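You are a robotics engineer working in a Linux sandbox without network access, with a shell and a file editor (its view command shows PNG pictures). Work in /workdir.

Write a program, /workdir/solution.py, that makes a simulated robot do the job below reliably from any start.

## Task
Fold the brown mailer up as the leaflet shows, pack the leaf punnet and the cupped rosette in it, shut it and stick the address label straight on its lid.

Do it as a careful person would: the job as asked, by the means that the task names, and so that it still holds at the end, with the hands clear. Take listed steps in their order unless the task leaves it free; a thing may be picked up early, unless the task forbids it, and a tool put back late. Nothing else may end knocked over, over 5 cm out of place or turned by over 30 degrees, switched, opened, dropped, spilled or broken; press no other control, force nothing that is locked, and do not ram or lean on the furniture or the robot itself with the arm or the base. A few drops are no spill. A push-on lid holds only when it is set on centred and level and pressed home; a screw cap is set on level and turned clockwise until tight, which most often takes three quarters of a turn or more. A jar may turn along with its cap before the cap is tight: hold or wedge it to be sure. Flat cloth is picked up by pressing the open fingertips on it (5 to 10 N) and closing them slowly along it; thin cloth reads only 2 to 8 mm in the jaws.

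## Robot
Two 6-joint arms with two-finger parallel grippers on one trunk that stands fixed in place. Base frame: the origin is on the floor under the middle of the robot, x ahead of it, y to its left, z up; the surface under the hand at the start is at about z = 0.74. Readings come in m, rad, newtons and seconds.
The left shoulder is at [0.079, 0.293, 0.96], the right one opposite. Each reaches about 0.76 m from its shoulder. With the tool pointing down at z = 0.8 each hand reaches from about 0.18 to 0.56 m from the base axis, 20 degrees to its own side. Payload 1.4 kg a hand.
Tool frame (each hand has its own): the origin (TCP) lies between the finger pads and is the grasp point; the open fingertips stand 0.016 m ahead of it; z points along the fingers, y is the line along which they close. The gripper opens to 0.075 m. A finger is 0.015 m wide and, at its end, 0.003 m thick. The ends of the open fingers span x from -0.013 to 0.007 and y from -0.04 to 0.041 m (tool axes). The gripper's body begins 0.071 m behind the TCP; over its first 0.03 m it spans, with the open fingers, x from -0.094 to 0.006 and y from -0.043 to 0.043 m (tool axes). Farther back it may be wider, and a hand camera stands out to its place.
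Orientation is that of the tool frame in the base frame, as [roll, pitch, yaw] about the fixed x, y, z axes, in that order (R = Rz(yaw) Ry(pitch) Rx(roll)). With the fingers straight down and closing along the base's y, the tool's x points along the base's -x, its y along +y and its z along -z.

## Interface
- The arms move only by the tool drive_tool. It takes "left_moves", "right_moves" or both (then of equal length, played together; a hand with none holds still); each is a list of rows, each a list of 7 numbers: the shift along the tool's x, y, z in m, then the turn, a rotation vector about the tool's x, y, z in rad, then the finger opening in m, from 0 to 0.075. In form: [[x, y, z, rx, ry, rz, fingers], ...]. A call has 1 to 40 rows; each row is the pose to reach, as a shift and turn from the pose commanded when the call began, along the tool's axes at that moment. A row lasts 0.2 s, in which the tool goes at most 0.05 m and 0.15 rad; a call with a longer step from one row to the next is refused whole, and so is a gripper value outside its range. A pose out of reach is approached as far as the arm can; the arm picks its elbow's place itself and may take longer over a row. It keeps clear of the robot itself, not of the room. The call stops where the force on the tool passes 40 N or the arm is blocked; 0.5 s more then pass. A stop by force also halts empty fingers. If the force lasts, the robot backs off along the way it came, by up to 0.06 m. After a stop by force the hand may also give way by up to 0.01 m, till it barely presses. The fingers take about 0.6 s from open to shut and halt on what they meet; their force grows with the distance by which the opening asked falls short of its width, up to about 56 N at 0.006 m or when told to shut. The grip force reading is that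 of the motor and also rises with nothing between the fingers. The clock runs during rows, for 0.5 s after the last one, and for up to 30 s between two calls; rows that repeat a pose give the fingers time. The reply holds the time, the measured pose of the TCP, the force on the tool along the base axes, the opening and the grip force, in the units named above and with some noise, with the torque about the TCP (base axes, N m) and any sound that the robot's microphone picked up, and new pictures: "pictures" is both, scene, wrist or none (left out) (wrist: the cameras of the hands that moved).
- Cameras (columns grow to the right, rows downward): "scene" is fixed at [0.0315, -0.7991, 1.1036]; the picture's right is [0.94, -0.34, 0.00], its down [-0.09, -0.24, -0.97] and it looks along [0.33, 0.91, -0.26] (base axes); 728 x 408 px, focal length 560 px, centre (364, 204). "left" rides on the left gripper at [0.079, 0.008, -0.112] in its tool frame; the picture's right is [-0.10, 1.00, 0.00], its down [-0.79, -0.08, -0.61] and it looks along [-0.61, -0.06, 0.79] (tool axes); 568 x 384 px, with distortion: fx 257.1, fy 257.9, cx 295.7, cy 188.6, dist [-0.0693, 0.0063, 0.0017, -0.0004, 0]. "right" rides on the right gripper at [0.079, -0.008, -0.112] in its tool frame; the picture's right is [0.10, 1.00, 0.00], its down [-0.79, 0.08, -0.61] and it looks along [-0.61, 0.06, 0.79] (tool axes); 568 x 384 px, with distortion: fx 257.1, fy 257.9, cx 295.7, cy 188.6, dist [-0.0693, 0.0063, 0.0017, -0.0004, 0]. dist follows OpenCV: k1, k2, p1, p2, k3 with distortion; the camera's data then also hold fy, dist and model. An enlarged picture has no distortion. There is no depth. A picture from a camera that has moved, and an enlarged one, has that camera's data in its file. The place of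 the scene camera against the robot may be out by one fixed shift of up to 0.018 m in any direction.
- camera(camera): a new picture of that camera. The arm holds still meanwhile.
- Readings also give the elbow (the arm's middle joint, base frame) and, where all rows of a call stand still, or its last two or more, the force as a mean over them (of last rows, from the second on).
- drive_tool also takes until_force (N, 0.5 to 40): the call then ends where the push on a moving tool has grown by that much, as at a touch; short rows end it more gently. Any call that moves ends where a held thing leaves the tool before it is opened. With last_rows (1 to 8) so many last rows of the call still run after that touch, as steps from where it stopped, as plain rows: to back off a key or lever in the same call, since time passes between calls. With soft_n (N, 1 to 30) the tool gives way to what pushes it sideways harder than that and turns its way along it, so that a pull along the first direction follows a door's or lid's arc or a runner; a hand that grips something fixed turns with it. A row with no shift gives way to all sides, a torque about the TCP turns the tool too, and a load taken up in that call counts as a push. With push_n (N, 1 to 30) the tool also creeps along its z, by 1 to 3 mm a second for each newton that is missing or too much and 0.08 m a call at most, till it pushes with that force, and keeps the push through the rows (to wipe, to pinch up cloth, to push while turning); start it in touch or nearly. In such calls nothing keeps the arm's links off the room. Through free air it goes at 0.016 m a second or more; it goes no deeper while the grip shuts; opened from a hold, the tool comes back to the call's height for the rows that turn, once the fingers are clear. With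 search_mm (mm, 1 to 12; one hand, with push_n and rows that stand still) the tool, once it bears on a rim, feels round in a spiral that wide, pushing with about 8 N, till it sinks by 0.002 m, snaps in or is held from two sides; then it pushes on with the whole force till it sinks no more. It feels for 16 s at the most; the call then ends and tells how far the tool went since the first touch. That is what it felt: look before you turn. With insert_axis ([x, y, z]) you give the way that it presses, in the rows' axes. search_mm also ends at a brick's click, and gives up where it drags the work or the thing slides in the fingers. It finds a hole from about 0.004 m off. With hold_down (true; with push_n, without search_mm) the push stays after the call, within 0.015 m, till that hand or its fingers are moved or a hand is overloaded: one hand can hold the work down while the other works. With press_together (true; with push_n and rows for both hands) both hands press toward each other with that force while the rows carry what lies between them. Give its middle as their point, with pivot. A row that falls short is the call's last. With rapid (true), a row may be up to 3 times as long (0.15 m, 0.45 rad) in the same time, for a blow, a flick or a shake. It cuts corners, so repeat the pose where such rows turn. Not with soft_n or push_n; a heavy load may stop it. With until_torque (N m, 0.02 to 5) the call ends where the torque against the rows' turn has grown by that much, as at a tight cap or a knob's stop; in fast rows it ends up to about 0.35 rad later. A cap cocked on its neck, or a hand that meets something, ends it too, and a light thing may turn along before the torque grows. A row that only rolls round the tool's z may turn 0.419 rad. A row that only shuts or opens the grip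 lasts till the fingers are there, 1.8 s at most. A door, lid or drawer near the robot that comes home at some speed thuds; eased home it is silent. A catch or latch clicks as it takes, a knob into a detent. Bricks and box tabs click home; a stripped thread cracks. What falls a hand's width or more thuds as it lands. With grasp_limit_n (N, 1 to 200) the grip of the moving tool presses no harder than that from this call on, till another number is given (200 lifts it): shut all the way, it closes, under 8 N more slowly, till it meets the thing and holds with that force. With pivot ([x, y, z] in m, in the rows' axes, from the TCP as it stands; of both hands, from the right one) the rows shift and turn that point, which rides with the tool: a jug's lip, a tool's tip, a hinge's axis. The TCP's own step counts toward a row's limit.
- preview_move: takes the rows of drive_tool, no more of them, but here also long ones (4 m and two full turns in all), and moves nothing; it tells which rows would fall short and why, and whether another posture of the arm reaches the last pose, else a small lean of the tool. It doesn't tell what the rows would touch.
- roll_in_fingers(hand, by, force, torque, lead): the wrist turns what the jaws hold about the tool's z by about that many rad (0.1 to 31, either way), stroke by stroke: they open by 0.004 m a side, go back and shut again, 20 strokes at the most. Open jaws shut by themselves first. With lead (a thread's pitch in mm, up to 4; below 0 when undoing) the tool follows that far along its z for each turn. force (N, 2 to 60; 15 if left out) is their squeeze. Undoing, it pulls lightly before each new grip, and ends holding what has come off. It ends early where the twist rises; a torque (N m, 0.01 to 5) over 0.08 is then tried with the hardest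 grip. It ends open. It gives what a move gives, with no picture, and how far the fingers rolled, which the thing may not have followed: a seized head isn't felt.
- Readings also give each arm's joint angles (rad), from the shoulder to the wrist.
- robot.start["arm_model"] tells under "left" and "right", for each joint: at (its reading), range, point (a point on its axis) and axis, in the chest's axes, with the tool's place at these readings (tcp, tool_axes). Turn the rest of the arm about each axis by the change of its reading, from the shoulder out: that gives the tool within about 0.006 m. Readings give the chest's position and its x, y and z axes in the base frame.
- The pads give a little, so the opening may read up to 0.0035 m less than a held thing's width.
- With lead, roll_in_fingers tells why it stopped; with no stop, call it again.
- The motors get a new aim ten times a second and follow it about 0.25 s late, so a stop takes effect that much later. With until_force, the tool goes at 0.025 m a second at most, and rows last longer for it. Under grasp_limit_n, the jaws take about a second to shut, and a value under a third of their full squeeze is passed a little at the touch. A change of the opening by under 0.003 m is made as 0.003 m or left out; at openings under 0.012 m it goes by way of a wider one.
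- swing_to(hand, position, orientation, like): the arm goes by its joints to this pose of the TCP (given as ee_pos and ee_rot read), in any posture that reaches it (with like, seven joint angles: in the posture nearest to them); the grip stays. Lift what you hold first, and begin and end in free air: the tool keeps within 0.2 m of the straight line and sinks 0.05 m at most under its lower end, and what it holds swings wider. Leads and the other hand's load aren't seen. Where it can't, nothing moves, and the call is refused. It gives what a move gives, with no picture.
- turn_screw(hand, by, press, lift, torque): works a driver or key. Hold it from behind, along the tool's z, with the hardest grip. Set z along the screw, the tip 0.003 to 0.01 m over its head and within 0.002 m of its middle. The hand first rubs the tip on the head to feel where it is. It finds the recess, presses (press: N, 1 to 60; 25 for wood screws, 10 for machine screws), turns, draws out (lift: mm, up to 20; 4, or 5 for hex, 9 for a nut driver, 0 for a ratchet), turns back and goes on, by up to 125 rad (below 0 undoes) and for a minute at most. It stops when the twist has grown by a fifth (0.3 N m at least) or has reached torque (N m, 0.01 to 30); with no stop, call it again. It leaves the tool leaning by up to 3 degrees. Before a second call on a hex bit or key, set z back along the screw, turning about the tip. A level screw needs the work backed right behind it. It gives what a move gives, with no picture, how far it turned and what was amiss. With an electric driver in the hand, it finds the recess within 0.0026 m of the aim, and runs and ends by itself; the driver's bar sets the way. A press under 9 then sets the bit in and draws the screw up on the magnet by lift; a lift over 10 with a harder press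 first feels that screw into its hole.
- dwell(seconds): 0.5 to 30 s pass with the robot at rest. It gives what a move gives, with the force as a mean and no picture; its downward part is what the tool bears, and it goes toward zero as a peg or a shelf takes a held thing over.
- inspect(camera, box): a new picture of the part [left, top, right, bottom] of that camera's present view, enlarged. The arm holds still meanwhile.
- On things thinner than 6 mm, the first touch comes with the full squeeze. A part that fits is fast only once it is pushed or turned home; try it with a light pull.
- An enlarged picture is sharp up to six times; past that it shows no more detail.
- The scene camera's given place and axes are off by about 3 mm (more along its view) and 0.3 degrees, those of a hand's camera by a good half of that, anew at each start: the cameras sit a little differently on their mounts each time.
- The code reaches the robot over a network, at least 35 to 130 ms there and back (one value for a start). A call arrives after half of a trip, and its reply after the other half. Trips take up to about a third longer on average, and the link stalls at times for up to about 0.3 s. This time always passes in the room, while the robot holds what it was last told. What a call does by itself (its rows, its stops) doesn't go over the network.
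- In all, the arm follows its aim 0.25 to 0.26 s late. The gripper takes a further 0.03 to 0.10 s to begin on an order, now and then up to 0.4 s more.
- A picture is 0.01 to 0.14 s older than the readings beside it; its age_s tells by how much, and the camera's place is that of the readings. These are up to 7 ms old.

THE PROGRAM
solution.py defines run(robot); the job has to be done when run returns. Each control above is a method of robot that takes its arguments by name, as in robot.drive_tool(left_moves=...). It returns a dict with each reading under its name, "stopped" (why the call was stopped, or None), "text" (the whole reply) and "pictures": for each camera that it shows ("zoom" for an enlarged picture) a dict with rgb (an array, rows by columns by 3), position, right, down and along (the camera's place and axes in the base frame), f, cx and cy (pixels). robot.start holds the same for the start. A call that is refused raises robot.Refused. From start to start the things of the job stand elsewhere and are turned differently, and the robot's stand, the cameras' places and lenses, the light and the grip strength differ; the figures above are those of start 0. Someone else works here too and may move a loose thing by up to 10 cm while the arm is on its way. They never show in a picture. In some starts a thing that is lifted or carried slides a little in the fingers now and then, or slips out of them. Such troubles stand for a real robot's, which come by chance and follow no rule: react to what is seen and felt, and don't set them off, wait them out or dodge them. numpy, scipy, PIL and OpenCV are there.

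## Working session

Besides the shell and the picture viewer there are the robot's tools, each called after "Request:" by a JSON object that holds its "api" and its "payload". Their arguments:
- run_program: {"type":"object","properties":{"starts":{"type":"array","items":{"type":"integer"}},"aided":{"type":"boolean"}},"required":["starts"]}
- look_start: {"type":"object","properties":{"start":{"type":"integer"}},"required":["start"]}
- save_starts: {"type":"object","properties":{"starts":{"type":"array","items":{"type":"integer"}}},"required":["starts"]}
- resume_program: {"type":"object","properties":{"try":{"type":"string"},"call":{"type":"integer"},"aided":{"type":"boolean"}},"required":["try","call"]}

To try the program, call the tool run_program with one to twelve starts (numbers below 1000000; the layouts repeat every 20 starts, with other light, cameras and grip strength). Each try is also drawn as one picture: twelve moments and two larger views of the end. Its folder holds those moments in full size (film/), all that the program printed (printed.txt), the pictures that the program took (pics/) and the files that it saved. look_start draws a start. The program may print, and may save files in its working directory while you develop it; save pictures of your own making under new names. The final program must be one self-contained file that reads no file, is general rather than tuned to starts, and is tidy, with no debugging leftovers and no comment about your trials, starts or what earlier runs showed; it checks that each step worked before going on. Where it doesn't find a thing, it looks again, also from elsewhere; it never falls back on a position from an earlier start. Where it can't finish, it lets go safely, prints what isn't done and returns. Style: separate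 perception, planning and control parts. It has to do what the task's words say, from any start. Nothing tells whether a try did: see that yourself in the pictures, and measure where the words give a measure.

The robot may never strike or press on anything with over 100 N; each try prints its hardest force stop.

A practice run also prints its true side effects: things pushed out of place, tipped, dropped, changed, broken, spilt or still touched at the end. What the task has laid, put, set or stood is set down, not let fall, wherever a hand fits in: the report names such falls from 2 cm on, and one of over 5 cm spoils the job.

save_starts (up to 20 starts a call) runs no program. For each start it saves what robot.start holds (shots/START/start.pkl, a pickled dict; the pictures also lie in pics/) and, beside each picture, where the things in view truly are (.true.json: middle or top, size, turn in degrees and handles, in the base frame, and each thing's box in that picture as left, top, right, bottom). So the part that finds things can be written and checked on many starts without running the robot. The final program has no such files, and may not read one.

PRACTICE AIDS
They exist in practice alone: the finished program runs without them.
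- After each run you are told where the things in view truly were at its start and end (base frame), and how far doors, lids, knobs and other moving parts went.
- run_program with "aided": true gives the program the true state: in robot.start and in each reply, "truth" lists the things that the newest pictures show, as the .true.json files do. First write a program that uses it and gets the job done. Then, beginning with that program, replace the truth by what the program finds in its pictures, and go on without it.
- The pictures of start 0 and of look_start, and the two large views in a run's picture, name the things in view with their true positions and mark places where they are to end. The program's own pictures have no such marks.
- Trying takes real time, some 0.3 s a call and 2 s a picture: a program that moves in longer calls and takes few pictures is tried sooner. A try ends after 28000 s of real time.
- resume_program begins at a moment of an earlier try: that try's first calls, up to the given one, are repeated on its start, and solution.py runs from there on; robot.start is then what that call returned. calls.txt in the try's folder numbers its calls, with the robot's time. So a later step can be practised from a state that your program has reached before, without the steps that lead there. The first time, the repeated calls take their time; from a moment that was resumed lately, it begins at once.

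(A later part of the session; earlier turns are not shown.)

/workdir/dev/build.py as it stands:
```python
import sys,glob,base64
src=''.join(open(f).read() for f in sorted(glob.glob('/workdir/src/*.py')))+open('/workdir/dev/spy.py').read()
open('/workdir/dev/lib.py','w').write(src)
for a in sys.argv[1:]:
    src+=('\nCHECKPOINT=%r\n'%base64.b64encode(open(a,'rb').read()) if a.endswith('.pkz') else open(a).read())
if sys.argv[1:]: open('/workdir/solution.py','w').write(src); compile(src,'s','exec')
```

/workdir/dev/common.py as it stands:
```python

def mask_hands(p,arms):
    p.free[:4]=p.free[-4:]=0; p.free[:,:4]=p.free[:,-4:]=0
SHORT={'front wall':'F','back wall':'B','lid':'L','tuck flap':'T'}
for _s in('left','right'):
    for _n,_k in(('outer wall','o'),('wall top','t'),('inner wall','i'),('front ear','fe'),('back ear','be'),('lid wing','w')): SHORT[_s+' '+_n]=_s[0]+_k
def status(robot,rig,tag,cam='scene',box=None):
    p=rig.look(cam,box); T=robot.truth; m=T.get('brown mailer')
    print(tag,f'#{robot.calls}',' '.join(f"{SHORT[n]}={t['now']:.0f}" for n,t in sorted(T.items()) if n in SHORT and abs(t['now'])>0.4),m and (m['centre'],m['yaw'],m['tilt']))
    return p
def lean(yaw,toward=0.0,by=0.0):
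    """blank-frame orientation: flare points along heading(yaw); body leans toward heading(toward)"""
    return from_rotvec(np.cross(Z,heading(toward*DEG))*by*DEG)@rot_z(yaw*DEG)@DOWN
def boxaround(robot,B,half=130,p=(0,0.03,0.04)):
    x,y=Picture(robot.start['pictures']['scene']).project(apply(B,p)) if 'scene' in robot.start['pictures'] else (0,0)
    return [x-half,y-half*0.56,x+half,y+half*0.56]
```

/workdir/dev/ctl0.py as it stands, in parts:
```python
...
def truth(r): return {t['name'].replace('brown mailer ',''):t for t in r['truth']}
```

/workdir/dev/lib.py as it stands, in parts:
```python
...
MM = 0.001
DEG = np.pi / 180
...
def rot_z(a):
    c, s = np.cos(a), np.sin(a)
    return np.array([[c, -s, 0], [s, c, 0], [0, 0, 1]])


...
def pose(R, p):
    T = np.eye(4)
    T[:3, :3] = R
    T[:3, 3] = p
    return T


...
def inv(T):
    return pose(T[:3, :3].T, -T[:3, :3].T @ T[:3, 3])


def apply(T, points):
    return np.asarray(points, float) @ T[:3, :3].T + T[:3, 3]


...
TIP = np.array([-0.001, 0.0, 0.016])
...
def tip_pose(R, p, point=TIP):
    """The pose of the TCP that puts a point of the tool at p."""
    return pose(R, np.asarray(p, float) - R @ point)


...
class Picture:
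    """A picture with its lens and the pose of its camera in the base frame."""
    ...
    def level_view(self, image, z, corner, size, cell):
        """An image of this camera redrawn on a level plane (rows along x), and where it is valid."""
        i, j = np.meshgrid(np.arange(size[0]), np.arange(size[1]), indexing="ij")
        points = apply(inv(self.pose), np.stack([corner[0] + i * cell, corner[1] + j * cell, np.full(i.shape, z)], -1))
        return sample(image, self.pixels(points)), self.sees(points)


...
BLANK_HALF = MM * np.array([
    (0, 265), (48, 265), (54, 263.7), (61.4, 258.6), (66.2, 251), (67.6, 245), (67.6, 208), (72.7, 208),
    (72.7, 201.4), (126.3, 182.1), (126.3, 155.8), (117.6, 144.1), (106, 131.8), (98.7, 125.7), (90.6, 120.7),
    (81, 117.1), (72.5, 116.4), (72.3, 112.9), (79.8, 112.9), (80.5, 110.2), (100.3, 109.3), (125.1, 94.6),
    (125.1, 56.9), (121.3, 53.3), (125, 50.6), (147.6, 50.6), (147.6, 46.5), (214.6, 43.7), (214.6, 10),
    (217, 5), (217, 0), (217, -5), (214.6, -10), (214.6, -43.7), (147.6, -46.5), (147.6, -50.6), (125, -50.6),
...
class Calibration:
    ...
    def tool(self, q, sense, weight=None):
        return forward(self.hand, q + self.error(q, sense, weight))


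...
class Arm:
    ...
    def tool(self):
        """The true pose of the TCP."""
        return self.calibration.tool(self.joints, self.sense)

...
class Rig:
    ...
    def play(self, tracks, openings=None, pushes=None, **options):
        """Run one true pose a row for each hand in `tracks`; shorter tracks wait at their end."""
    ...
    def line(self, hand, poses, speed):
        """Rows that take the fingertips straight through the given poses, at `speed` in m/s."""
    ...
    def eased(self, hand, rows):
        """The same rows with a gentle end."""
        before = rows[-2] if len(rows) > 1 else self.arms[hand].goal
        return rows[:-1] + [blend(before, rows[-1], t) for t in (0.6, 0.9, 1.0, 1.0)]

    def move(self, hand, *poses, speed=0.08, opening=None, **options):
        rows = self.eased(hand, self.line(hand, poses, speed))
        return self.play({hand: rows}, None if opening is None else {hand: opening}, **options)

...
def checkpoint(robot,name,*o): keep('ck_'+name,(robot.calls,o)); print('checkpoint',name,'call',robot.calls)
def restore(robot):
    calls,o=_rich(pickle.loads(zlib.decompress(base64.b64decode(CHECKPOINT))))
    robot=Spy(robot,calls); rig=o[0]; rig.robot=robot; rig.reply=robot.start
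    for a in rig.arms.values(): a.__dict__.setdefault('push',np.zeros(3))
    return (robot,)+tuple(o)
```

Request:
{"api": "resume_program", "payload": {"try": "005_start1", "call": 39, "aided": true}}

```text
start 1: the program ran to its end; ended at 107 s after 21 calls; force stops 0; side effects: post box is still touched; picture: runs/009_start1/film.png
truly, at the start (base frame, m): brown mailer middle [0.282, -0.097, 0.741], turned -84.0 degrees; leaf punnet middle [0.357, 0.23, 0.76], turned -59.0 degrees; brown mailer inside top [0.286, -0.096, 0.743], turned -84.0 degrees; cupped rosette middle [0.442, 0.282, 0.763], turned -59.0 degrees; address label middle [0.419, -0.427, 0.815], turned -106.0 degrees; brown mailer right back ear middle [0.371, -0.189, 0.741], turned to 0.0 degrees (shut 90.0, open 0.0); brown mailer right outer wall middle [0.294, -0.211, 0.741], turned to -0.0 degrees (shut 90.0, open 0.0); brown mailer left inner wall middle [0.264, 0.086, 0.741], turned to -0.0 degrees (shut 90.0, open 0.0); brown mailer right wall top middle [0.298, -0.246, 0.741], turned to -0.0 degrees (shut 90.0, open 0.0); brown mailer left wall top middle [0.267, 0.052, 0.741], turned to -0.0 degrees (shut 90.0, open 0.0); brown mailer back wall middle [0.363, -0.088, 0.741], turned to -0.0 degrees (shut 90.0, open 0.0); brown mailer right inner wall middle [0.301, -0.28, 0.741], turned to -0.0 degrees (shut 90.0, open 0.0); brown mailer right lid wing middle [0.45, -0.175, 0.741], turned to 0.0 degrees (shut 90.0, open 0.0); brown mailer left outer wall middle [0.271, 0.018, 0.741], turned to -0.0 degrees (shut 90.0, open 0.0); brown mailer left back ear middle [0.351, 0.012, 0.741], turned to 0.0 degrees (shut 90.0, open 0.0); brown mailer right front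 ear middle [0.214, -0.206, 0.741], turned to -0.0 degrees (shut 90.0, open 0.0)
truly, at the end (base frame, m): brown mailer middle [0.283, -0.098, 0.741], turned -84.0 degrees; brown mailer inside top [0.287, -0.097, 0.743], turned -84.0 degrees; cupped rosette middle [0.442, 0.282, 0.763], turned -59.0 degrees; address label middle [0.419, -0.427, 0.815], turned -106.0 degrees; brown mailer front wall middle [0.203, -0.106, 0.742], turned to 0.0 degrees (shut 90.0, open 0.0); brown mailer back wall middle [0.363, -0.089, 0.741], turned to 0.0 degrees (shut 90.0, open 0.0); brown mailer left outer wall middle [0.271, 0.017, 0.742], turned to 0.0 degrees (shut 90.0, open 0.0); brown mailer left front ear middle [0.194, -0.005, 0.742], turned to 0.0 degrees (shut 90.0, open 0.0); brown mailer left back ear middle [0.351, 0.011, 0.742], turned to 0.0 degrees (shut 90.0, open 0.0); brown mailer left wall top middle [0.268, 0.052, 0.742], turned to -0.0 degrees (shut 90.0, open 0.0); brown mailer right outer wall middle [0.295, -0.212, 0.742], turned to 0.9 degrees (shut 90.0, open 0.0); brown mailer right front ear middle [0.215, -0.206, 0.742], turned to 0.0 degrees (shut 90.0, open 0.0); brown mailer right back ear middle [0.372, -0.19, 0.742], turned to 0.0 degrees (shut 90.0, open 0.0); brown mailer right inner wall middle [0.302, -0.28, 0.743], turned to 0.5 degrees (shut 90.0, open 0.0); brown mailer right wall top middle [0.298, -0.247, 0.743], turned to 0.3 degrees (shut 90.0, open 0.0); brown mailer left inner wall middle [0.264, 0.085, 0.742], turned to -0.0 degrees (shut 90.0, open 0.0)
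truly, parts that move: brown mailer right back ear turns from 90 (shut) to 0 (open) degrees: 0 at the start, 0 to 0 on the way, 0 at the end; brown mailer right outer wall turns from 90 (shut) to 0 (open) degrees: -0 at the start, -0 to 5.4 on the way, 0.9 at the end; brown mailer left inner wall turns from 90 (shut) to 0 (open) degrees: -0 at the start, -0 to -0 on the way, -0 at the end; brown mailer right wall top turns from 90 (shut) to 0 (open) degrees: -0 at the start, -0 to 9 on the way, 0.3 at the end; brown mailer left wall top turns from 90 (shut) to 0 (open) degrees: -0 at the start, -0 to -0 on the way, -0 at the end; brown mailer back wall turns from 90 (shut) to 0 (open) degrees: -0 at the start, -0 to -0 on the way, 0 at the end; brown mailer right inner wall turns from 90 (shut) to 0 (open) degrees: -0 at the start, -0 to 8.6 on the way, 0.5 at the end; brown mailer right lid wing turns from 90 (shut) to 0 (open) degrees: 0 at the start, 0 to 0 on the way, 0 at the end
  !! 42 None ["left hand out of reach, approached as far as the arm can: row 4 (row 4: the arm would meet the robot's body; short by 0.004 m and 0.017 rad)"]
hold [-12.22  -3.52   3.32] [-0.9  1.3 19.2]
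down [225.97 -22.68   0.06] [-0.3  0.4  2. ]
down [226.08 -22.2   -0.91] [ 0.4 -0.6  5.3]
push [215.55 -23.09  -0.51] [ 1.9 -6.9  2.9]
pushed #47  ([0.283, -0.098, 0.741], -84.0, 0)
checkpoint edge call 47
lift 3 [215.56 -23.78   5.03] [-1.46 -1.9  -0.74] [-0.2 -4.6 -2.1]
 #49 ro=2 rt=1 ([0.283, -0.098, 0.741], -84.0, 0)
lift 8 [213.96 -23.59  16.48] [-1.4  -1.35 -0.79] [-0.6 -6.6 -0.1]
 #51 ri=6 ro=2 rt=6 ([0.283, -0.098, 0.741], -84.0, 0)
lift 15 [210.49 -23.56  31.54] [-1.4  -1.06 -1.43] [ 0.  -4.3 -1.4]
 #53 ri=9 ro=5 rt=9 ([0.283, -0.098, 0.741], -84.0, 0)
lift 30 [186.95 -25.89  63.6 ] [-4.47  8.79 -0.  ] [-0.9 -0.2 -2. ]
 #55 ri=0 ro=1 ([0.283, -0.097, 0.741], -84.0, 0)
lift 45 [166.68 -26.09  90.05] [-4.59  8.26 -0.77] [-0.1 -0.8 -2. ]
 #57 ri=0 ro=1 ([0.283, -0.097, 0.741], -84.0, 0)
released #60 ri=0 ro=1 ([0.283, -0.098, 0.741], -84.0, 0)
```

```bash
cd /workdir
cat > dev/e6.py <<'E'
def run(robot):
    robot,rig,B=restore(robot); RB=B[:3,:3]
    def P(R,p,pt=TIP): return B@tip_pose(R,np.array(p)*MM,pt)
    def loc(h,pt=TIP): return apply(inv(B)@rig[h].tool(),pt)*1000
    def st(tag): 
        r=robot.drive_tool(right_moves=[[0,0,0,0,0,0,arm.opening]],pictures='both'); T=robot.truth; m=T.get('brown mailer')
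        print(tag,f'#{robot.calls}',' '.join(f"{SHORT[n]}={t['now']:.0f}" for n,t in sorted(T.items()) if n in SHORT and abs(t['now'])>0.4),m and (m['centre'],m['yaw'],m['tilt']))
    h='right'; arm=rig[h]; R=lean(90,0,20); g=0.05; s=np.sign(R[0,1]); F=TIP+[0,s*g/2,0]
    rows=[P(R,[83+131*np.cos(a*DEG),-22,131*np.sin(a*DEG)-1],F) for a in np.arange(2,19,2)]
    rig.play({h:rows},None,{h:RB@[-4,0,0]}); st('lifted')
    rig.play({h:rig.line(h,[P(R,[225,-22,35],F)],0.05)},{h:0.0},{h:[0,0,0]}); st('dropped')
    R=lean(90,0,35)
    rig.move(h,P(R,[228,-10,10]),P(R,[226,-10,1]),speed=0.04)
    rig.play({h:rig.line(h,[P(R,[208,-10,1])],0.02)},None,{h:[0,0,-2]}); print(loc(h),arm.force); st('under')
    for p in ([195,-10,5],[170,-10,15],[140,-10,25],[110,-10,35],[85,-10,40]):
        rig.play({h:rig.eased(h,rig.line(h,[P(R,p)],0.04))},None,{h:[0,0,0]}); print(p,loc(h),arm.force); st('')
    checkpoint(robot,'up',rig,B)
    rig.move(h,P(R,[200,-10,40])); st('released')
    robot.dwell(seconds=10); st('later')
E
python3 dev/build.py runs/009_start1/ck_edge.pkz dev/common.py dev/e6.py
```

```text
(no output)
```

Request:
{"api": "resume_program", "payload": {"try": "009_start1", "call": 47, "aided": true}}

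```text
start 1: the program ran to its end; ended at 133 s after 21 calls; force stops 0; side effects: post box is still touched; picture: runs/010_start1/film.png
truly, at the start (base frame, m): brown mailer middle [0.282, -0.097, 0.741], turned -84.0 degrees; leaf punnet middle [0.357, 0.23, 0.76], turned -59.0 degrees; brown mailer inside top [0.286, -0.096, 0.743], turned -84.0 degrees; cupped rosette middle [0.442, 0.282, 0.763], turned -59.0 degrees; address label middle [0.419, -0.427, 0.815], turned -106.0 degrees; brown mailer right back ear middle [0.371, -0.189, 0.741], turned to 0.0 degrees (shut 90.0, open 0.0); brown mailer right outer wall middle [0.294, -0.211, 0.741], turned to -0.0 degrees (shut 90.0, open 0.0); brown mailer left inner wall middle [0.264, 0.086, 0.741], turned to -0.0 degrees (shut 90.0, open 0.0); brown mailer right wall top middle [0.298, -0.246, 0.741], turned to -0.0 degrees (shut 90.0, open 0.0); brown mailer left wall top middle [0.267, 0.052, 0.741], turned to -0.0 degrees (shut 90.0, open 0.0); brown mailer back wall middle [0.363, -0.088, 0.741], turned to -0.0 degrees (shut 90.0, open 0.0); brown mailer right inner wall middle [0.301, -0.28, 0.741], turned to -0.0 degrees (shut 90.0, open 0.0); brown mailer right lid wing middle [0.45, -0.175, 0.741], turned to 0.0 degrees (shut 90.0, open 0.0); brown mailer left outer wall middle [0.271, 0.018, 0.741], turned to -0.0 degrees (shut 90.0, open 0.0); brown mailer left back ear middle [0.351, 0.012, 0.741], turned to 0.0 degrees (shut 90.0, open 0.0); brown mailer right front ear middle [0.214, -0.206, 0.741], turned to -0.0 degrees (shut 90.0, open 0.0)
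truly, at the end (base frame, m): brown mailer middle [0.285, -0.076, 0.741], turned -83.0 degrees; leaf punnet middle [0.357, 0.23, 0.76], turned -59.0 degrees; brown mailer inside top [0.289, -0.075, 0.743], turned -83.0 degrees; cupped rosette middle [0.442, 0.282, 0.763], turned -59.0 degrees; address label middle [0.419, -0.427, 0.815], turned -106.0 degrees; brown mailer right inner wall middle [0.308, -0.258, 0.742], turned to 0.9 degrees (shut 90.0, open 0.0); brown mailer front wall middle [0.206, -0.086, 0.742], turned to 0.0 degrees (shut 90.0, open 0.0); brown mailer back wall middle [0.365, -0.066, 0.742], turned to 0.0 degrees (shut 90.0, open 0.0); brown mailer right wall top middle [0.304, -0.224, 0.742], turned to 0.7 degrees (shut 90.0, open 0.0); brown mailer left outer wall middle [0.271, 0.038, 0.742], turned to 0.0 degrees (shut 90.0, open 0.0); brown mailer left front ear middle [0.194, 0.015, 0.742], turned to 0.0 degrees (shut 90.0, open 0.0); brown mailer left back ear middle [0.351, 0.035, 0.742], turned to 0.0 degrees (shut 90.0, open 0.0); brown mailer right outer wall middle [0.299, -0.19, 0.741], turned to -0.0 degrees (shut 90.0, open 0.0); brown mailer right front ear middle [0.219, -0.186, 0.742], turned to 0.0 degrees (shut 90.0, open 0.0); brown mailer left wall top middle [0.267, 0.073, 0.742], turned to -0.0 degrees (shut 90.0, open 0.0); brown mailer right back ear middle [0.376, -0.167, 0.742], turned to 0.2 degrees (shut 90.0, open 0.0)
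truly, parts that move: brown mailer right back ear turns from 90 (shut) to 0 (open) degrees: 0 at the start, 0 to 0.2 on the way, 0.2 at the end; brown mailer right outer wall turns from 90 (shut) to 0 (open) degrees: -0 at the start, -0 to 0.4 on the way, -0 at the end; brown mailer left inner wall turns from 90 (shut) to 0 (open) degrees: -0 at the start, -0 to -0 on the way, -0 at the end; brown mailer right wall top turns from 90 (shut) to 0 (open) degrees: -0 at the start, -0.3 to 0.8 on the way, 0.7 at the end; brown mailer left wall top turns from 90 (shut) to 0 (open) degrees: -0 at the start, -0 to -0 on the way, -0 at the end; brown mailer back wall turns from 90 (shut) to 0 (open) degrees: -0 at the start, -0 to -0 on the way, 0 at the end; brown mailer right inner wall turns from 90 (shut) to 0 (open) degrees: -0 at the start, -0.1 to 0.9 on the way, 0.9 at the end; brown mailer right lid wing turns from 90 (shut) to 0 (open) degrees: 0 at the start, 0 to 0 on the way, 0 at the end
lifted #49  ([0.283, -0.098, 0.741], -84.0, 0)
dropped #51  ([0.283, -0.098, 0.741], -84.0, 0)
[221.04  -9.32  -1.04] [ 1.  -7.5  3.9]
under #54  ([0.283, -0.098, 0.741], -84.0, 0)
[195, -10, 5] [219.55  -9.12  -0.79] [  1.  -11.1   3. ]
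 #56  ([0.283, -0.098, 0.741], -84.0, 0)
[170, -10, 15] [210.23  -3.12  -0.14] [  1.  -12.5  -0.2]
 #58  ([0.284, -0.089, 0.741], -83.0, 0)
[140, -10, 25] [140.1   -7.36  21.85] [ 2.3 -1.  -1.6]
 #60 ri=1 rt=1 ([0.285, -0.076, 0.741], -83.0, 0)
[110, -10, 35] [110.04 -11.98  33.25] [ 1.9 -1.3 -1. ]
 #62 ri=1 rt=1 ([0.285, -0.076, 0.741], -83.0, 0)
[85, -10, 40] [ 84.49 -10.97  38.58] [ 2.2 -0.9 -1.1]
 #64 ri=1 rt=1 ([0.285, -0.076, 0.741], -83.0, 0)
checkpoint up call 64
released #66 ri=1 rt=1 ([0.285, -0.076, 0.741], -83.0, 0)
later #68 ri=1 rt=1 ([0.285, -0.076, 0.741], -83.0, 0)
```

```bash
cd /workdir; cat >> dev/common.py <<'E'
def angles(robot):
    T=robot.truth; return ' '.join(f"{SHORT[n]}={t['now']:.1f}" for n,t in sorted(T.items()) if n in SHORT and abs(t['now'])>0.25)
def where(robot):
    m=robot.truth.get('brown mailer'); return m and (m['centre'],m['yaw'],m['tilt'])
E
cat > dev/e6.py <<'E'
def run(robot):
    robot,rig,B=restore(robot); RB=B[:3,:3]
    def P(R,p,pt=TIP): return B@tip_pose(R,np.array(p)*MM,pt)
    def loc(h,pt=TIP): return apply(inv(B)@rig[h].tool(),pt)*1000
    h='right'; arm=rig[h]; g=0.05; F=TIP+[0,np.sign(lean(90)[0,1])*g/2,0]; v=-26
    rig.play({h:[arm.goal]*2},None,{h:[0,0,0]})
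    for le in (20,8,35):
      for f in (1.5,3,5):
        for sp in (0.005,0.02):
            R=lean(90,0,le)
            rig.play({h:rig.line(h,[P(R,[224,v,12],F),P(R,[203,v,12],F),P(R,[203,v,2],F)],0.05)},None,{h:[0,0,0]})
            rig.play({h:[arm.goal]*3},None,{h:[0,0,-3]})
            rig.play({h:rig.line(h,[P(R,[205,v,12],F),P(R,[222,v,10],F),P(R,[222,v,0],F)],0.03)},None,{h:[0,0,0]})
            rows=rig.line(h,[P(R,[213,v,-1],F)],0.015); rows+=rows[-1:]*3
            rig.play({h:rows},None,{h:[RB@[-f*min(1,k/4),0,-2.5] for k in range(len(rows))]}); a=loc(h,F); fa=arm.force
            rig.play({h:rig.line(h,[P(R,[213,v,11],F)],sp)},None,{h:RB@[-f,0,0]},pictures='wrist')
            print(le,f,sp,a.round(1),fa,loc(h,F).round(1),angles(robot),where(robot))
            rig.play({h:rig.line(h,[P(R,[224,v,12],F)],0.05)},None,{h:[0,0,0]})
E
python3 dev/build.py runs/009_start1/ck_edge.pkz dev/common.py dev/e6.py
```

```text
(no output)
```

Request:
{"api": "resume_program", "payload": {"try": "009_start1", "call": 47, "aided": true}}

```text
start 1: the program ran to its end; ended at 284 s after 109 calls; force stops 0; side effects: post box is still touched; picture: runs/011_start1/film.png
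truly, at the start (base frame, m): brown mailer middle [0.282, -0.097, 0.741], turned -84.0 degrees; leaf punnet middle [0.357, 0.23, 0.76], turned -59.0 degrees; brown mailer inside top [0.286, -0.096, 0.743], turned -84.0 degrees; cupped rosette middle [0.442, 0.282, 0.763], turned -59.0 degrees; address label middle [0.419, -0.427, 0.815], turned -106.0 degrees; brown mailer right back ear middle [0.371, -0.189, 0.741], turned to 0.0 degrees (shut 90.0, open 0.0); brown mailer right outer wall middle [0.294, -0.211, 0.741], turned to -0.0 degrees (shut 90.0, open 0.0); brown mailer left inner wall middle [0.264, 0.086, 0.741], turned to -0.0 degrees (shut 90.0, open 0.0); brown mailer right wall top middle [0.298, -0.246, 0.741], turned to -0.0 degrees (shut 90.0, open 0.0); brown mailer left wall top middle [0.267, 0.052, 0.741], turned to -0.0 degrees (shut 90.0, open 0.0); brown mailer back wall middle [0.363, -0.088, 0.741], turned to -0.0 degrees (shut 90.0, open 0.0); brown mailer right inner wall middle [0.301, -0.28, 0.741], turned to -0.0 degrees (shut 90.0, open 0.0); brown mailer right lid wing middle [0.45, -0.175, 0.741], turned to 0.0 degrees (shut 90.0, open 0.0); brown mailer left outer wall middle [0.271, 0.018, 0.741], turned to -0.0 degrees (shut 90.0, open 0.0); brown mailer left back ear middle [0.351, 0.012, 0.741], turned to 0.0 degrees (shut 90.0, open 0.0); brown mailer right front ear middle [0.214, -0.206, 0.741], turned to -0.0 degrees (shut 90.0, open 0.0)
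truly, at the end (base frame, m): brown mailer middle [0.284, -0.098, 0.741], turned -84.0 degrees; leaf punnet middle [0.357, 0.23, 0.76], turned -59.0 degrees; brown mailer inside top [0.288, -0.097, 0.743], turned -84.0 degrees; address label middle [0.419, -0.427, 0.815], turned -106.0 degrees; brown mailer right inner wall middle [0.302, -0.281, 0.743], turned to 1.1 degrees (shut 90.0, open 0.0); brown mailer right wall top middle [0.298, -0.247, 0.742], turned to 1.0 degrees (shut 90.0, open 0.0); brown mailer front wall middle [0.204, -0.106, 0.742], turned to 0.0 degrees (shut 90.0, open 0.0); brown mailer back wall middle [0.364, -0.09, 0.742], turned to 0.0 degrees (shut 90.0, open 0.0); brown mailer left outer wall middle [0.272, 0.017, 0.742], turned to 0.0 degrees (shut 90.0, open 0.0); brown mailer right outer wall middle [0.295, -0.212, 0.742], turned to 0.4 degrees (shut 90.0, open 0.0); brown mailer left front ear middle [0.195, -0.005, 0.742], turned to 0.0 degrees (shut 90.0, open 0.0); brown mailer left back ear middle [0.352, 0.011, 0.742], turned to 0.0 degrees (shut 90.0, open 0.0); brown mailer right front ear middle [0.215, -0.206, 0.742], turned to 0.0 degrees (shut 90.0, open 0.0); brown mailer left wall top middle [0.269, 0.051, 0.742], turned to -0.0 degrees (shut 90.0, open 0.0); brown mailer right back ear middle [0.372, -0.191, 0.742], turned to 0.0 degrees (shut 90.0, open 0.0); brown mailer left inner wall middle [0.265, 0.085, 0.742], turned to -0.0 degrees (shut 90.0, open 0.0)
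truly, parts that move: brown mailer right back ear turns from 90 (shut) to 0 (open) degrees: 0 at the start, 0 to 0 on the way, 0 at the end; brown mailer right outer wall turns from 90 (shut) to 0 (open) degrees: -0 at the start, -0 to 3.2 on the way, 0.4 at the end; brown mailer left inner wall turns from 90 (shut) to 0 (open) degrees: -0 at the start, -0 to -0 on the way, -0 at the end; brown mailer right wall top turns from 90 (shut) to 0 (open) degrees: -0 at the start, -0.1 to 3.1 on the way, 1 at the end; brown mailer left wall top turns from 90 (shut) to 0 (open) degrees: -0 at the start, -0 to -0 on the way, -0 at the end; brown mailer back wall turns from 90 (shut) to 0 (open) degrees: -0 at the start, -0 to -0 on the way, 0 at the end; brown mailer right inner wall turns from 90 (shut) to 0 (open) degrees: -0 at the start, -0 to 3.1 on the way, 1.1 at the end; brown mailer right lid wing turns from 90 (shut) to 0 (open) degrees: 0 at the start, 0 to 0 on the way, 0 at the end
20 1.5 0.005 [217.3 -26.6  -0.6] [ 1.6 -4.3  3.7] [216.  -27.4   8.6] ri=1.1 ro=2.6 rt=1.3 ([0.283, -0.098, 0.741], -84.0, 0)
20 1.5 0.02 [216.4 -26.8  -0.7] [ 0.2 -4.6  1.5] [215.8 -27.8   9.3] ri=1.3 ro=2.8 rt=1.5 ([0.283, -0.098, 0.741], -84.0, 0)
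20 3 0.005 [216.  -26.1  -0.4] [ 1.2 -4.2  2.3] [215.3 -26.8   9.8] ri=1.8 ro=2.5 rt=2.0 ([0.283, -0.098, 0.741], -84.0, 0)
20 3 0.02 [216.  -28.6  -0.6] [ 1.1 -7.   2.6] [215.3 -29.7   9.7] ri=1.8 ro=2.4 rt=2.0 ([0.283, -0.098, 0.741], -84.0, 0)
20 5 0.005 [214.9 -27.2  -0.3] [ 1.8 -8.8  2.5] [214.3 -27.6  10.4] ri=2.8 ro=1.6 rt=3.0 ([0.283, -0.098, 0.741], -84.0, 0)
20 5 0.02 [215.2 -28.3  -0.5] [ 2.8 -8.   3.7] [214.3 -29.    8.9] ri=2.2 ro=1.7 rt=2.3 ([0.283, -0.098, 0.741], -84.0, 0)
8 1.5 0.005 [220.2 -27.   -1.1] [ 0.7 -3.3  6.8] [215.8 -28.9   9.9] ri=1.2 ro=3.2 rt=1.5 ([0.283, -0.098, 0.741], -84.0, 0)
8 1.5 0.02 [223.8 -28.5  -1.2] [ 1.5 -5.   5.7] [211.1 -29.4   9.9] ro=0.8 ([0.283, -0.098, 0.741], -84.0, 0)
8 3 0.005 [219.2 -27.   -1.3] [ 0.1 -6.8  6. ] [215.  -28.5   9.3] ri=1.2 ro=2.9 rt=1.5 ([0.283, -0.098, 0.741], -84.0, 0)
8 3 0.02 [223.9 -26.9  -1.2] [ 1.6 -6.   7.4] [215.1 -28.2  10.2] ri=1.4 ro=3.0 rt=1.6 ([0.283, -0.098, 0.741], -84.0, 0)
8 5 0.005 [219.7 -27.8  -0.9] [ 1.  -7.8  7.6] [214.4 -29.5  10.2] ri=1.8 ro=2.7 rt=2.1 ([0.283, -0.098, 0.741], -84.0, 0)
8 5 0.02 [219.1 -28.7  -1. ] [ 1.3 -7.2  7.2] [214.5 -30.    9.5] ri=1.6 ro=2.6 rt=1.9 ([0.283, -0.098, 0.741], -84.0, 0)
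35 1.5 0.005 [219.4 -26.2  -0.3] [ 2.3 -6.7  4.1] [206.7 -28.3  11.7] ro=0.6 rt=0.3 ([0.283, -0.098, 0.741], -84.0, 0)
35 1.5 0.02 [219.4 -27.4  -0.3] [ 1.  -6.4  5.6] [206.3 -29.   12. ]  ([0.283, -0.098, 0.741], -84.0, 0)
35 3 0.005 [216.3 -27.2  -0.5] [ 2.1 -6.7  4.9] [200.1 -30.3  15. ] ro=0.3 rt=0.3 ([0.283, -0.098, 0.741], -84.0, 0)
35 3 0.02 [216.4 -26.1  -0.3] [ 2.1 -7.7  4.4] [216.  -26.    8.2] ri=1.4 ro=1.9 rt=1.6 ([0.284, -0.098, 0.741], -84.0, 0)
35 5 0.005 [215.8 -26.1  -0. ] [ 0.8 -8.9  5.3] [215.1 -24.7   9.4] ri=3.1 ro=0.7 rt=3.1 ([0.284, -0.098, 0.741], -84.0, 0)
35 5 0.02 [215.6 -26.3  -0.5] [ 1.4 -8.9  4.3] [215.1 -25.3   8.3] ri=2.4 ro=0.9 rt=2.5 ([0.284, -0.098, 0.741], -84.0, 0)
```

```bash
cd /workdir; cat >> dev/common.py <<'E'
def st(robot,tag='',pictures='both'):
    robot.drive_tool(left_moves=[[0,0,0,0,0,0,RIG['left'].opening]],right_moves=[[0,0,0,0,0,0,RIG['right'].opening]],pictures=pictures)
    print(tag,f'#{robot.calls}',angles(robot),where(robot))
E
cat > dev/e6.py <<'E'
def run(robot):
    global RIG
    robot,rig,B=restore(robot); RB=B[:3,:3]; RIG=rig
    def P(R,p,pt=TIP): return B@tip_pose(R,np.array(p)*MM,pt)
    def loc(h,pt=TIP): return apply(inv(B)@rig[h].tool(),pt)*1000
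    h='right'; arm=rig[h]; g=0.05; F=TIP+[0,np.sign(lean(90)[0,1])*g/2,0]; v=-26; R=lean(90,0,20)
    rig.play({h:[arm.goal]*2},None,{h:[0,0,0]})
    rig.play({h:rig.line(h,[P(R,[222,v,6],F),P(R,[222,v,0],F)],0.03)},None,{h:[0,0,0]})
    rows=rig.line(h,[P(R,[213,v,-1],F)],0.015); rows+=rows[-1:]*3
    rig.play({h:rows},None,{h:[RB@[-3*min(1,k/4),0,-2] for k in range(len(rows))]})
    rig.play({h:rig.line(h,[P(R,[213,v,8],F),P(R,[208,v,28],F)],0.015)},None,{h:RB@[-3,0,0]}); st(robot,'lifted')
    rig.play({h:rig.line(h,[P(R,[225,v,28],F),P(R,[224,v,0],F)],0.05)},None,{h:[0,0,0]}); st(robot,'dropped')
    rig.play({h:rig.line(h,[P(R,[204,v,0],F)],0.02)},None,{h:[0,0,-1]}); print(loc(h,F),arm.force); st(robot,'under')
    checkpoint(robot,'under',rig,B)
    rig.play({h:rig.eased(h,rig.line(h,[P(R,[190,v,8],F)],0.03))},None,{h:[0,0,0]}); print(loc(h,F),arm.force); st(robot,'')
    for p in ([175,v,30],[150,v,65],[120,v,85],[90,v,90],[60,v,90],[40,v,80]):
        rig.play({h:rig.eased(h,rig.line(h,[P(R,p,F)],0.04))},None,{h:[0,0,0]}); print(p,loc(h,F),arm.force); st(robot,'')
E
python3 dev/build.py runs/009_start1/ck_edge.pkz dev/common.py dev/e6.py
```

```text
(no output)
```

Request:
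{"api": "resume_program", "payload": {"try": "009_start1", "call": 47, "aided": true}}

```text
start 1: the program ran to its end; ended at 126 s after 23 calls; force stops 0; side effects: post box is still touched; picture: runs/012_start1/film.png
truly, at the start (base frame, m): brown mailer middle [0.282, -0.097, 0.741], turned -84.0 degrees; leaf punnet middle [0.357, 0.23, 0.76], turned -59.0 degrees; brown mailer inside top [0.286, -0.096, 0.743], turned -84.0 degrees; cupped rosette middle [0.442, 0.282, 0.763], turned -59.0 degrees; address label middle [0.419, -0.427, 0.815], turned -106.0 degrees; brown mailer right back ear middle [0.371, -0.189, 0.741], turned to 0.0 degrees (shut 90.0, open 0.0); brown mailer right outer wall middle [0.294, -0.211, 0.741], turned to -0.0 degrees (shut 90.0, open 0.0); brown mailer left inner wall middle [0.264, 0.086, 0.741], turned to -0.0 degrees (shut 90.0, open 0.0); brown mailer right wall top middle [0.298, -0.246, 0.741], turned to -0.0 degrees (shut 90.0, open 0.0); brown mailer left wall top middle [0.267, 0.052, 0.741], turned to -0.0 degrees (shut 90.0, open 0.0); brown mailer back wall middle [0.363, -0.088, 0.741], turned to -0.0 degrees (shut 90.0, open 0.0); brown mailer right inner wall middle [0.301, -0.28, 0.741], turned to -0.0 degrees (shut 90.0, open 0.0); brown mailer right lid wing middle [0.45, -0.175, 0.741], turned to 0.0 degrees (shut 90.0, open 0.0); brown mailer left outer wall middle [0.271, 0.018, 0.741], turned to -0.0 degrees (shut 90.0, open 0.0); brown mailer left back ear middle [0.351, 0.012, 0.741], turned to 0.0 degrees (shut 90.0, open 0.0); brown mailer right front ear middle [0.214, -0.206, 0.741], turned to -0.0 degrees (shut 90.0, open 0.0)
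truly, at the end (base frame, m): brown mailer middle [0.283, -0.097, 0.741], turned -84.0 degrees; leaf punnet middle [0.357, 0.23, 0.76], turned -59.0 degrees; brown mailer inside top [0.287, -0.097, 0.743], turned -84.0 degrees; cupped rosette middle [0.442, 0.282, 0.763], turned -59.0 degrees; address label middle [0.419, -0.427, 0.815], turned -106.0 degrees; brown mailer front wall middle [0.203, -0.106, 0.741], turned to 0.0 degrees (shut 90.0, open 0.0); brown mailer back wall middle [0.363, -0.089, 0.741], turned to 0.0 degrees (shut 90.0, open 0.0); brown mailer left outer wall middle [0.271, 0.017, 0.742], turned to 0.0 degrees (shut 90.0, open 0.0); brown mailer left front ear middle [0.194, -0.005, 0.742], turned to 0.0 degrees (shut 90.0, open 0.0); brown mailer left back ear middle [0.351, 0.011, 0.742], turned to 0.0 degrees (shut 90.0, open 0.0); brown mailer right outer wall middle [0.295, -0.212, 0.742], turned to 0.1 degrees (shut 90.0, open 0.0); brown mailer right front ear middle [0.215, -0.206, 0.742], turned to 0.0 degrees (shut 90.0, open 0.0); brown mailer left wall top middle [0.268, 0.052, 0.742], turned to -0.0 degrees (shut 90.0, open 0.0); brown mailer right wall top middle [0.298, -0.246, 0.742], turned to -0.6 degrees (shut 90.0, open 0.0); brown mailer right inner wall middle [0.301, -0.275, 0.759], turned to 34.8 degrees (shut 90.0, open 0.0); brown mailer right back ear middle [0.372, -0.19, 0.742], turned to 0.0 degrees (shut 90.0, open 0.0)
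truly, parts that move: brown mailer right back ear turns from 90 (shut) to 0 (open) degrees: 0 at the start, 0 to 0 on the way, 0 at the end; brown mailer right outer wall turns from 90 (shut) to 0 (open) degrees: -0 at the start, -0 to 3.7 on the way, 0.1 at the end; brown mailer left inner wall turns from 90 (shut) to 0 (open) degrees: -0 at the start, -0 to -0 on the way, -0 at the end; brown mailer right wall top turns from 90 (shut) to 0 (open) degrees: -0 at the start, -0.6 to 13.1 on the way, -0.6 at the end; brown mailer left wall top turns from 90 (shut) to 0 (open) degrees: -0 at the start, -0 to -0 on the way, -0 at the end; brown mailer back wall turns from 90 (shut) to 0 (open) degrees: -0 at the start, -0 to -0 on the way, 0 at the end; brown mailer right inner wall turns from 90 (shut) to 0 (open) degrees: -0 at the start, -0 to 34.8 on the way, 34.8 at the end; brown mailer right lid wing turns from 90 (shut) to 0 (open) degrees: 0 at the start, 0 to 0 on the way, 0 at the end
lifted #52 ri=9.0 ro=3.7 rt=9.3 ([0.283, -0.098, 0.741], -84.0, 0)
dropped #54  ([0.283, -0.098, 0.741], -84.0, 0)
[216.07 -27.25  -0.33] [ 1.5 -5.3  1.4]
under #56  ([0.283, -0.098, 0.741], -84.0, 0)
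checkpoint under call 56
[214.28 -28.3    5.12] [ 1.1 -8.6 -1.7]
 #58 ri=0.4 ro=1.7 rt=0.6 ([0.283, -0.097, 0.741], -84.0, 0)
[175, -26, 30] [206.68 -27.35  29.38] [ -0.7 -10.8   0.7]
 #60 ri=14.5 rt=13.1 ([0.283, -0.097, 0.741], -84.0, 0)
[150, -26, 65] [149.82 -27.6   65.03] [ 0.8 -0.4 -2.1]
 #62 ri=34.8 rt=-0.6 ([0.283, -0.097, 0.741], -84.0, 0)
[120, -26, 85] [121.13 -28.69  83.2 ] [-0.8 -0.9 -1.7]
 #64 ri=34.8 rt=-0.6 ([0.283, -0.097, 0.741], -84.0, 0)
[90, -26, 90] [ 92.56 -26.62  88.81] [-0.1 -2.1  0.5]
 #66 ri=34.8 rt=-0.6 ([0.283, -0.097, 0.741], -84.0, 0)
[60, -26, 90] [ 91.24 -27.48  93.78] [ -0.3 -14.2  12.4]
 #68 ri=34.8 rt=-0.6 ([0.283, -0.097, 0.741], -84.0, 0)
  !! 69 None ['right hand out of reach, approached as far as the arm can: row 1 (row 1: the arm would meet the other arm; short by 0.008 m and 0.0 rad)']
[40, -26, 80] [ 90.55 -27.95  93.55] [ -0.2 -14.6  12.2]
 #70 ri=34.8 rt=-0.6 ([0.283, -0.097, 0.741], -84.0, 0)
```

```bash
cd /workdir; cat > dev/e6.py <<'E'
def run(robot):
    global RIG
    robot,rig,B=restore(robot); RB=B[:3,:3]; RIG=rig
    def P(R,p,pt=TIP): return B@tip_pose(R,np.array(p)*MM,pt)
    def loc(h,pt=TIP): return apply(inv(B)@rig[h].tool(),pt)*1000
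    h='right'; arm=rig[h]; g=0.05; F=TIP+[0,np.sign(lean(90)[0,1])*g/2,0]; v=-26; R=lean(90,0,20)
    rig.play({h:rig.eased(h,rig.line(h,[P(R,[190,v,8],F)],0.03))},None,{h:[0,0,0]})
    rig.play({h:rig.eased(h,rig.line(h,[P(R,[175,v,30],F)],0.04))}); st(robot,'a')
    for p in ([170,v,38],[165,v,45],[160,v,52],[155,v,58],[150,v,65]):
        rig.play({h:rig.eased(h,rig.line(h,[P(R,p,F)],0.04))},pictures='wrist'); print(p,loc(h,F),arm.force,angles(robot))
    R=lean(90,0,30)
    rig.play({h:rig.line(h,[P(R,[230,v,75]),P(R,[222,0,12])],0.06)},{h:0.0})
    def arc(a,r=40): return P(R,[153+r*np.cos(a*DEG),0,2+r*np.sin(a*DEG)])
    rig.move(h,arc(15,45),speed=0.04); last=15
    for a in (40,55,70,90,110,130):
        rig.play({h:rig.eased(h,rig.line(h,[arc(b) for b in np.linspace(last,a,6)],0.04))},pictures='wrist'); print(a,loc(h),arm.force,angles(robot))
        last=max(15,a-50)
        rig.play({h:rig.eased(h,rig.line(h,[arc(b) for b in np.linspace(a,last,6)],0.04))},pictures='wrist'); print('   back',last,angles(robot))
    robot.dwell(seconds=20); st(robot,'later')
E
python3 dev/build.py runs/012_start1/ck_under.pkz dev/common.py dev/e6.py
```

```text
(no output)
```

Request:
{"api": "resume_program", "payload": {"try": "012_start1", "call": 56, "aided": true}}

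```text
start 1: the program ran to its end; ended at 178 s after 24 calls; force stops 0; side effects: post box is still touched; post box right inner is still touched; picture: runs/013_start1/film.png
truly, at the start (base frame, m): brown mailer middle [0.282, -0.097, 0.741], turned -84.0 degrees; leaf punnet middle [0.357, 0.23, 0.76], turned -59.0 degrees; brown mailer inside top [0.286, -0.096, 0.743], turned -84.0 degrees; cupped rosette middle [0.442, 0.282, 0.763], turned -59.0 degrees; address label middle [0.419, -0.427, 0.815], turned -106.0 degrees; brown mailer right back ear middle [0.371, -0.189, 0.741], turned to 0.0 degrees (shut 90.0, open 0.0); brown mailer right outer wall middle [0.294, -0.211, 0.741], turned to -0.0 degrees (shut 90.0, open 0.0); brown mailer left inner wall middle [0.264, 0.086, 0.741], turned to -0.0 degrees (shut 90.0, open 0.0); brown mailer right wall top middle [0.298, -0.246, 0.741], turned to -0.0 degrees (shut 90.0, open 0.0); brown mailer left wall top middle [0.267, 0.052, 0.741], turned to -0.0 degrees (shut 90.0, open 0.0); brown mailer back wall middle [0.363, -0.088, 0.741], turned to -0.0 degrees (shut 90.0, open 0.0); brown mailer right inner wall middle [0.301, -0.28, 0.741], turned to -0.0 degrees (shut 90.0, open 0.0); brown mailer right lid wing middle [0.45, -0.175, 0.741], turned to 0.0 degrees (shut 90.0, open 0.0); brown mailer left outer wall middle [0.271, 0.018, 0.741], turned to -0.0 degrees (shut 90.0, open 0.0); brown mailer left back ear middle [0.351, 0.012, 0.741], turned to 0.0 degrees (shut 90.0, open 0.0); brown mailer right front ear middle [0.214, -0.206, 0.741], turned to -0.0 degrees (shut 90.0, open 0.0)
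truly, at the end (base frame, m): brown mailer middle [0.283, -0.098, 0.741], turned -84.0 degrees; leaf punnet middle [0.357, 0.23, 0.76], turned -59.0 degrees; brown mailer inside top [0.287, -0.097, 0.743], turned -84.0 degrees; address label middle [0.419, -0.427, 0.815], turned -106.0 degrees; brown mailer right inner wall middle [0.299, -0.254, 0.775], turned to 75.9 degrees (shut 90.0, open 0.0); brown mailer right wall top middle [0.298, -0.247, 0.744], turned to 3.3 degrees (shut 90.0, open 0.0); brown mailer right outer wall middle [0.295, -0.212, 0.743], turned to 2.3 degrees (shut 90.0, open 0.0); brown mailer front wall middle [0.203, -0.106, 0.741], turned to -0.0 degrees (shut 90.0, open 0.0); brown mailer back wall middle [0.363, -0.089, 0.741], turned to 0.0 degrees (shut 90.0, open 0.0); brown mailer left outer wall middle [0.272, 0.017, 0.742], turned to 0.0 degrees (shut 90.0, open 0.0); brown mailer left front ear middle [0.194, -0.005, 0.741], turned to 0.0 degrees (shut 90.0, open 0.0); brown mailer right back ear middle [0.372, -0.19, 0.742], turned to 0.0 degrees (shut 90.0, open 0.0); brown mailer right front ear middle [0.215, -0.206, 0.742], turned to -0.0 degrees (shut 90.0, open 0.0); brown mailer left back ear middle [0.352, 0.011, 0.742], turned to 0.0 degrees (shut 90.0, open 0.0); brown mailer left wall top middle [0.268, 0.052, 0.742], turned to -0.0 degrees (shut 90.0, open 0.0); brown mailer left inner wall middle [0.265, 0.085, 0.742], turned to -0.0 degrees (shut 90.0, open 0.0)
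truly, parts that move: brown mailer right back ear turns from 90 (shut) to 0 (open) degrees: 0 at the start, 0 to 0 on the way, 0 at the end; brown mailer right outer wall turns from 90 (shut) to 0 (open) degrees: -0 at the start, -0 to 6 on the way, 2.3 at the end; brown mailer left inner wall turns from 90 (shut) to 0 (open) degrees: -0 at the start, -0 to -0 on the way, -0 at the end; brown mailer right wall top turns from 90 (shut) to 0 (open) degrees: -0 at the start, -0.3 to 13.7 on the way, 3.3 at the end; brown mailer left wall top turns from 90 (shut) to 0 (open) degrees: -0 at the start, -0 to -0 on the way, -0 at the end; brown mailer back wall turns from 90 (shut) to 0 (open) degrees: -0 at the start, -0 to -0 on the way, 0 at the end; brown mailer right inner wall turns from 90 (shut) to 0 (open) degrees: -0 at the start, -0 to 122 on the way, 75.9 at the end; brown mailer right lid wing turns from 90 (shut) to 0 (open) degrees: 0 at the start, 0 to 0 on the way, 0 at the end
a #59 ri=14.7 rt=13.3 ([0.283, -0.097, 0.741], -84.0, 0)
[170, -26, 38] [200.75 -26.77  39.02] [-0.3 -9.7  4.6] ri=24.9 rt=13.7
[165, -26, 45] [193.58 -26.74  47.02] [ 1.5 -7.3  3.9] ri=36.4 rt=12.5
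[160, -26, 52] [179.66 -26.59  55.74] [ 0.1 -5.3  5.9] ri=57.8 rt=7.6
[155, -26, 58] [159.77 -26.63  61.87] [-1.  -1.6  2.3] ri=77.9 rt=7.9
[150, -26, 65] [149.97 -27.56  64.42] [ 0.4 -0.9 -1.7] ri=38.2 rt=-0.3
40 [184.61  -2.33  24.68] [ 2.4 -1.4 -0.4] ri=47.5 ro=4.7 rt=3.0
   back 15 ri=42.7 ro=0.8 rt=2.1
55 [177.75  -1.2   32.73] [ 1.8 -1.8 -1.2] ri=53.1 ro=5.8 rt=4.2
   back 15 ri=43.0 ro=0.9 rt=2.2
70 [168.42  -0.83  36.91] [ 2.2 -2.7 -1.3] ri=60.3 ro=6.0 rt=5.8
   back 20 ri=44.1 ro=1.0 rt=2.5
90 [157.69  -0.53  39.03] [ 1.5 -3.2 -0.3] ri=75.6 ro=5.9 rt=9.2
   back 40 ri=49.9 ro=3.0 rt=3.7
110 [145.37  -0.26  36.6 ] [ 2.9 -2.9  0.1] ri=97.5 ro=4.7 rt=10.4
   back 60 ri=60.1 ro=3.3 rt=3.3
130 [132.38  -0.16  30.53] [-0.1 -2.9  1.9] ri=122.0 ro=4.6 rt=9.7
   back 80 ri=77.1 ro=2.3 rt=3.3
later #80 ri=75.9 ro=2.3 rt=3.3 ([0.283, -0.098, 0.741], -84.0, 0)
```

```bash
cd /workdir
cat dev/rect.py | head -30; cat > dev/lay.py <<'E'
from lib import *
import json,glob
ims=[]
for s in range(20):
    st=pickle.load(open(f'../shots/{s}/start.pkl','rb')); cell=0.0028; corner=(0.05,-0.6); size=(260,430)
    out=np.zeros(size+(3,),np.uint8)
    for c in ('left','right','scene'):
        p=Picture(st['pictures'][c])
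        if c!='scene': p.free[215:]=0
        v,ok=p.level_view(p.rgb,0.74,corner,size,cell); out[ok]=v[ok]
    out=np.ascontiguousarray(out[::-1,::-1,::-1])
    px=lambda q:(int(size[1]-1-(q[1]-corner[1])/cell),int(size[0]-1-(q[0]-corner[0])/cell))
    T={}
    for f in glob.glob(f'../shots/{s}/pics/*.true.json'):
        d=json.load(open(f))
        for t in (d if isinstance(d,list) else d['things']): T[t['name']]=t
    m=T['brown mailer']; yaw=m['yaw']*DEG
    if np.sin(yaw)>0: yaw+=np.pi
    Bm=pose(rot_z(yaw),m['centre']); o=np.r_[BLANK_HALF,BLANK_HALF[::-1]*[-1,1]]
    cv2.polylines(out,[np.array([px(q) for q in apply(Bm,np.c_[o,o[:,0]*0])])],True,(0,255,0),1)
    l=T.get('address label')
    if l:
        y=l['yaw']*DEG; y+=np.pi*(np.sin(y)>0); L=pose(rot_z(y),l['centre']); cv2.polylines(out,[np.array([px(q) for q in apply(L,[[-.06,-.012,0],[.06,-.012,0],[.06,.106,0],[-.06,.106,0]])])],True,(0,0,255),1)
    for x in (0.16,0.35,0.6): cv2.line(out,px((x,-0.6)),px((x,0.6)),(255,128,0),1)
    cv2.line(out,px((0.05,0)),px((0.8,0)),(255,128,0),1)
    cv2.putText(out,str(s),(3,16),0,0.6,(0,255,255),2); ims.append(out)
cv2.imwrite('a.png',np.vstack([np.hstack(ims[i*4:i*4+4]) for i in range(5)]))
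E
python3 dev/build.py; cd dev; python3 lay.py
```

```text
import sys,pickle,json,glob; sys.path.insert(0,'/workdir/dev')
from kin import *
def loadpic(f):
    p=json.load(open(f[:-4]+'.json')); p['rgb']=cv2.imread(f)[:,:,::-1].copy(); return p
def rectify(p,Tcam,B,u0,u1,v0,v1,res,w=0.0):
    u,v=np.meshgrid(np.arange(u0,u1,res),np.arange(v1,v0,-res))
    P=np.stack([u,v,np.full_like(u,w)],-1); Pc=apply(inv(Tcam)@B,P); px=project(p,Pc).astype(np.float32); px[Pc[...,2]<0.01]=-10
    return cv2.remap(p['rgb'],px[...,0],px[...,1],cv2.INTER_LINEAR)
```

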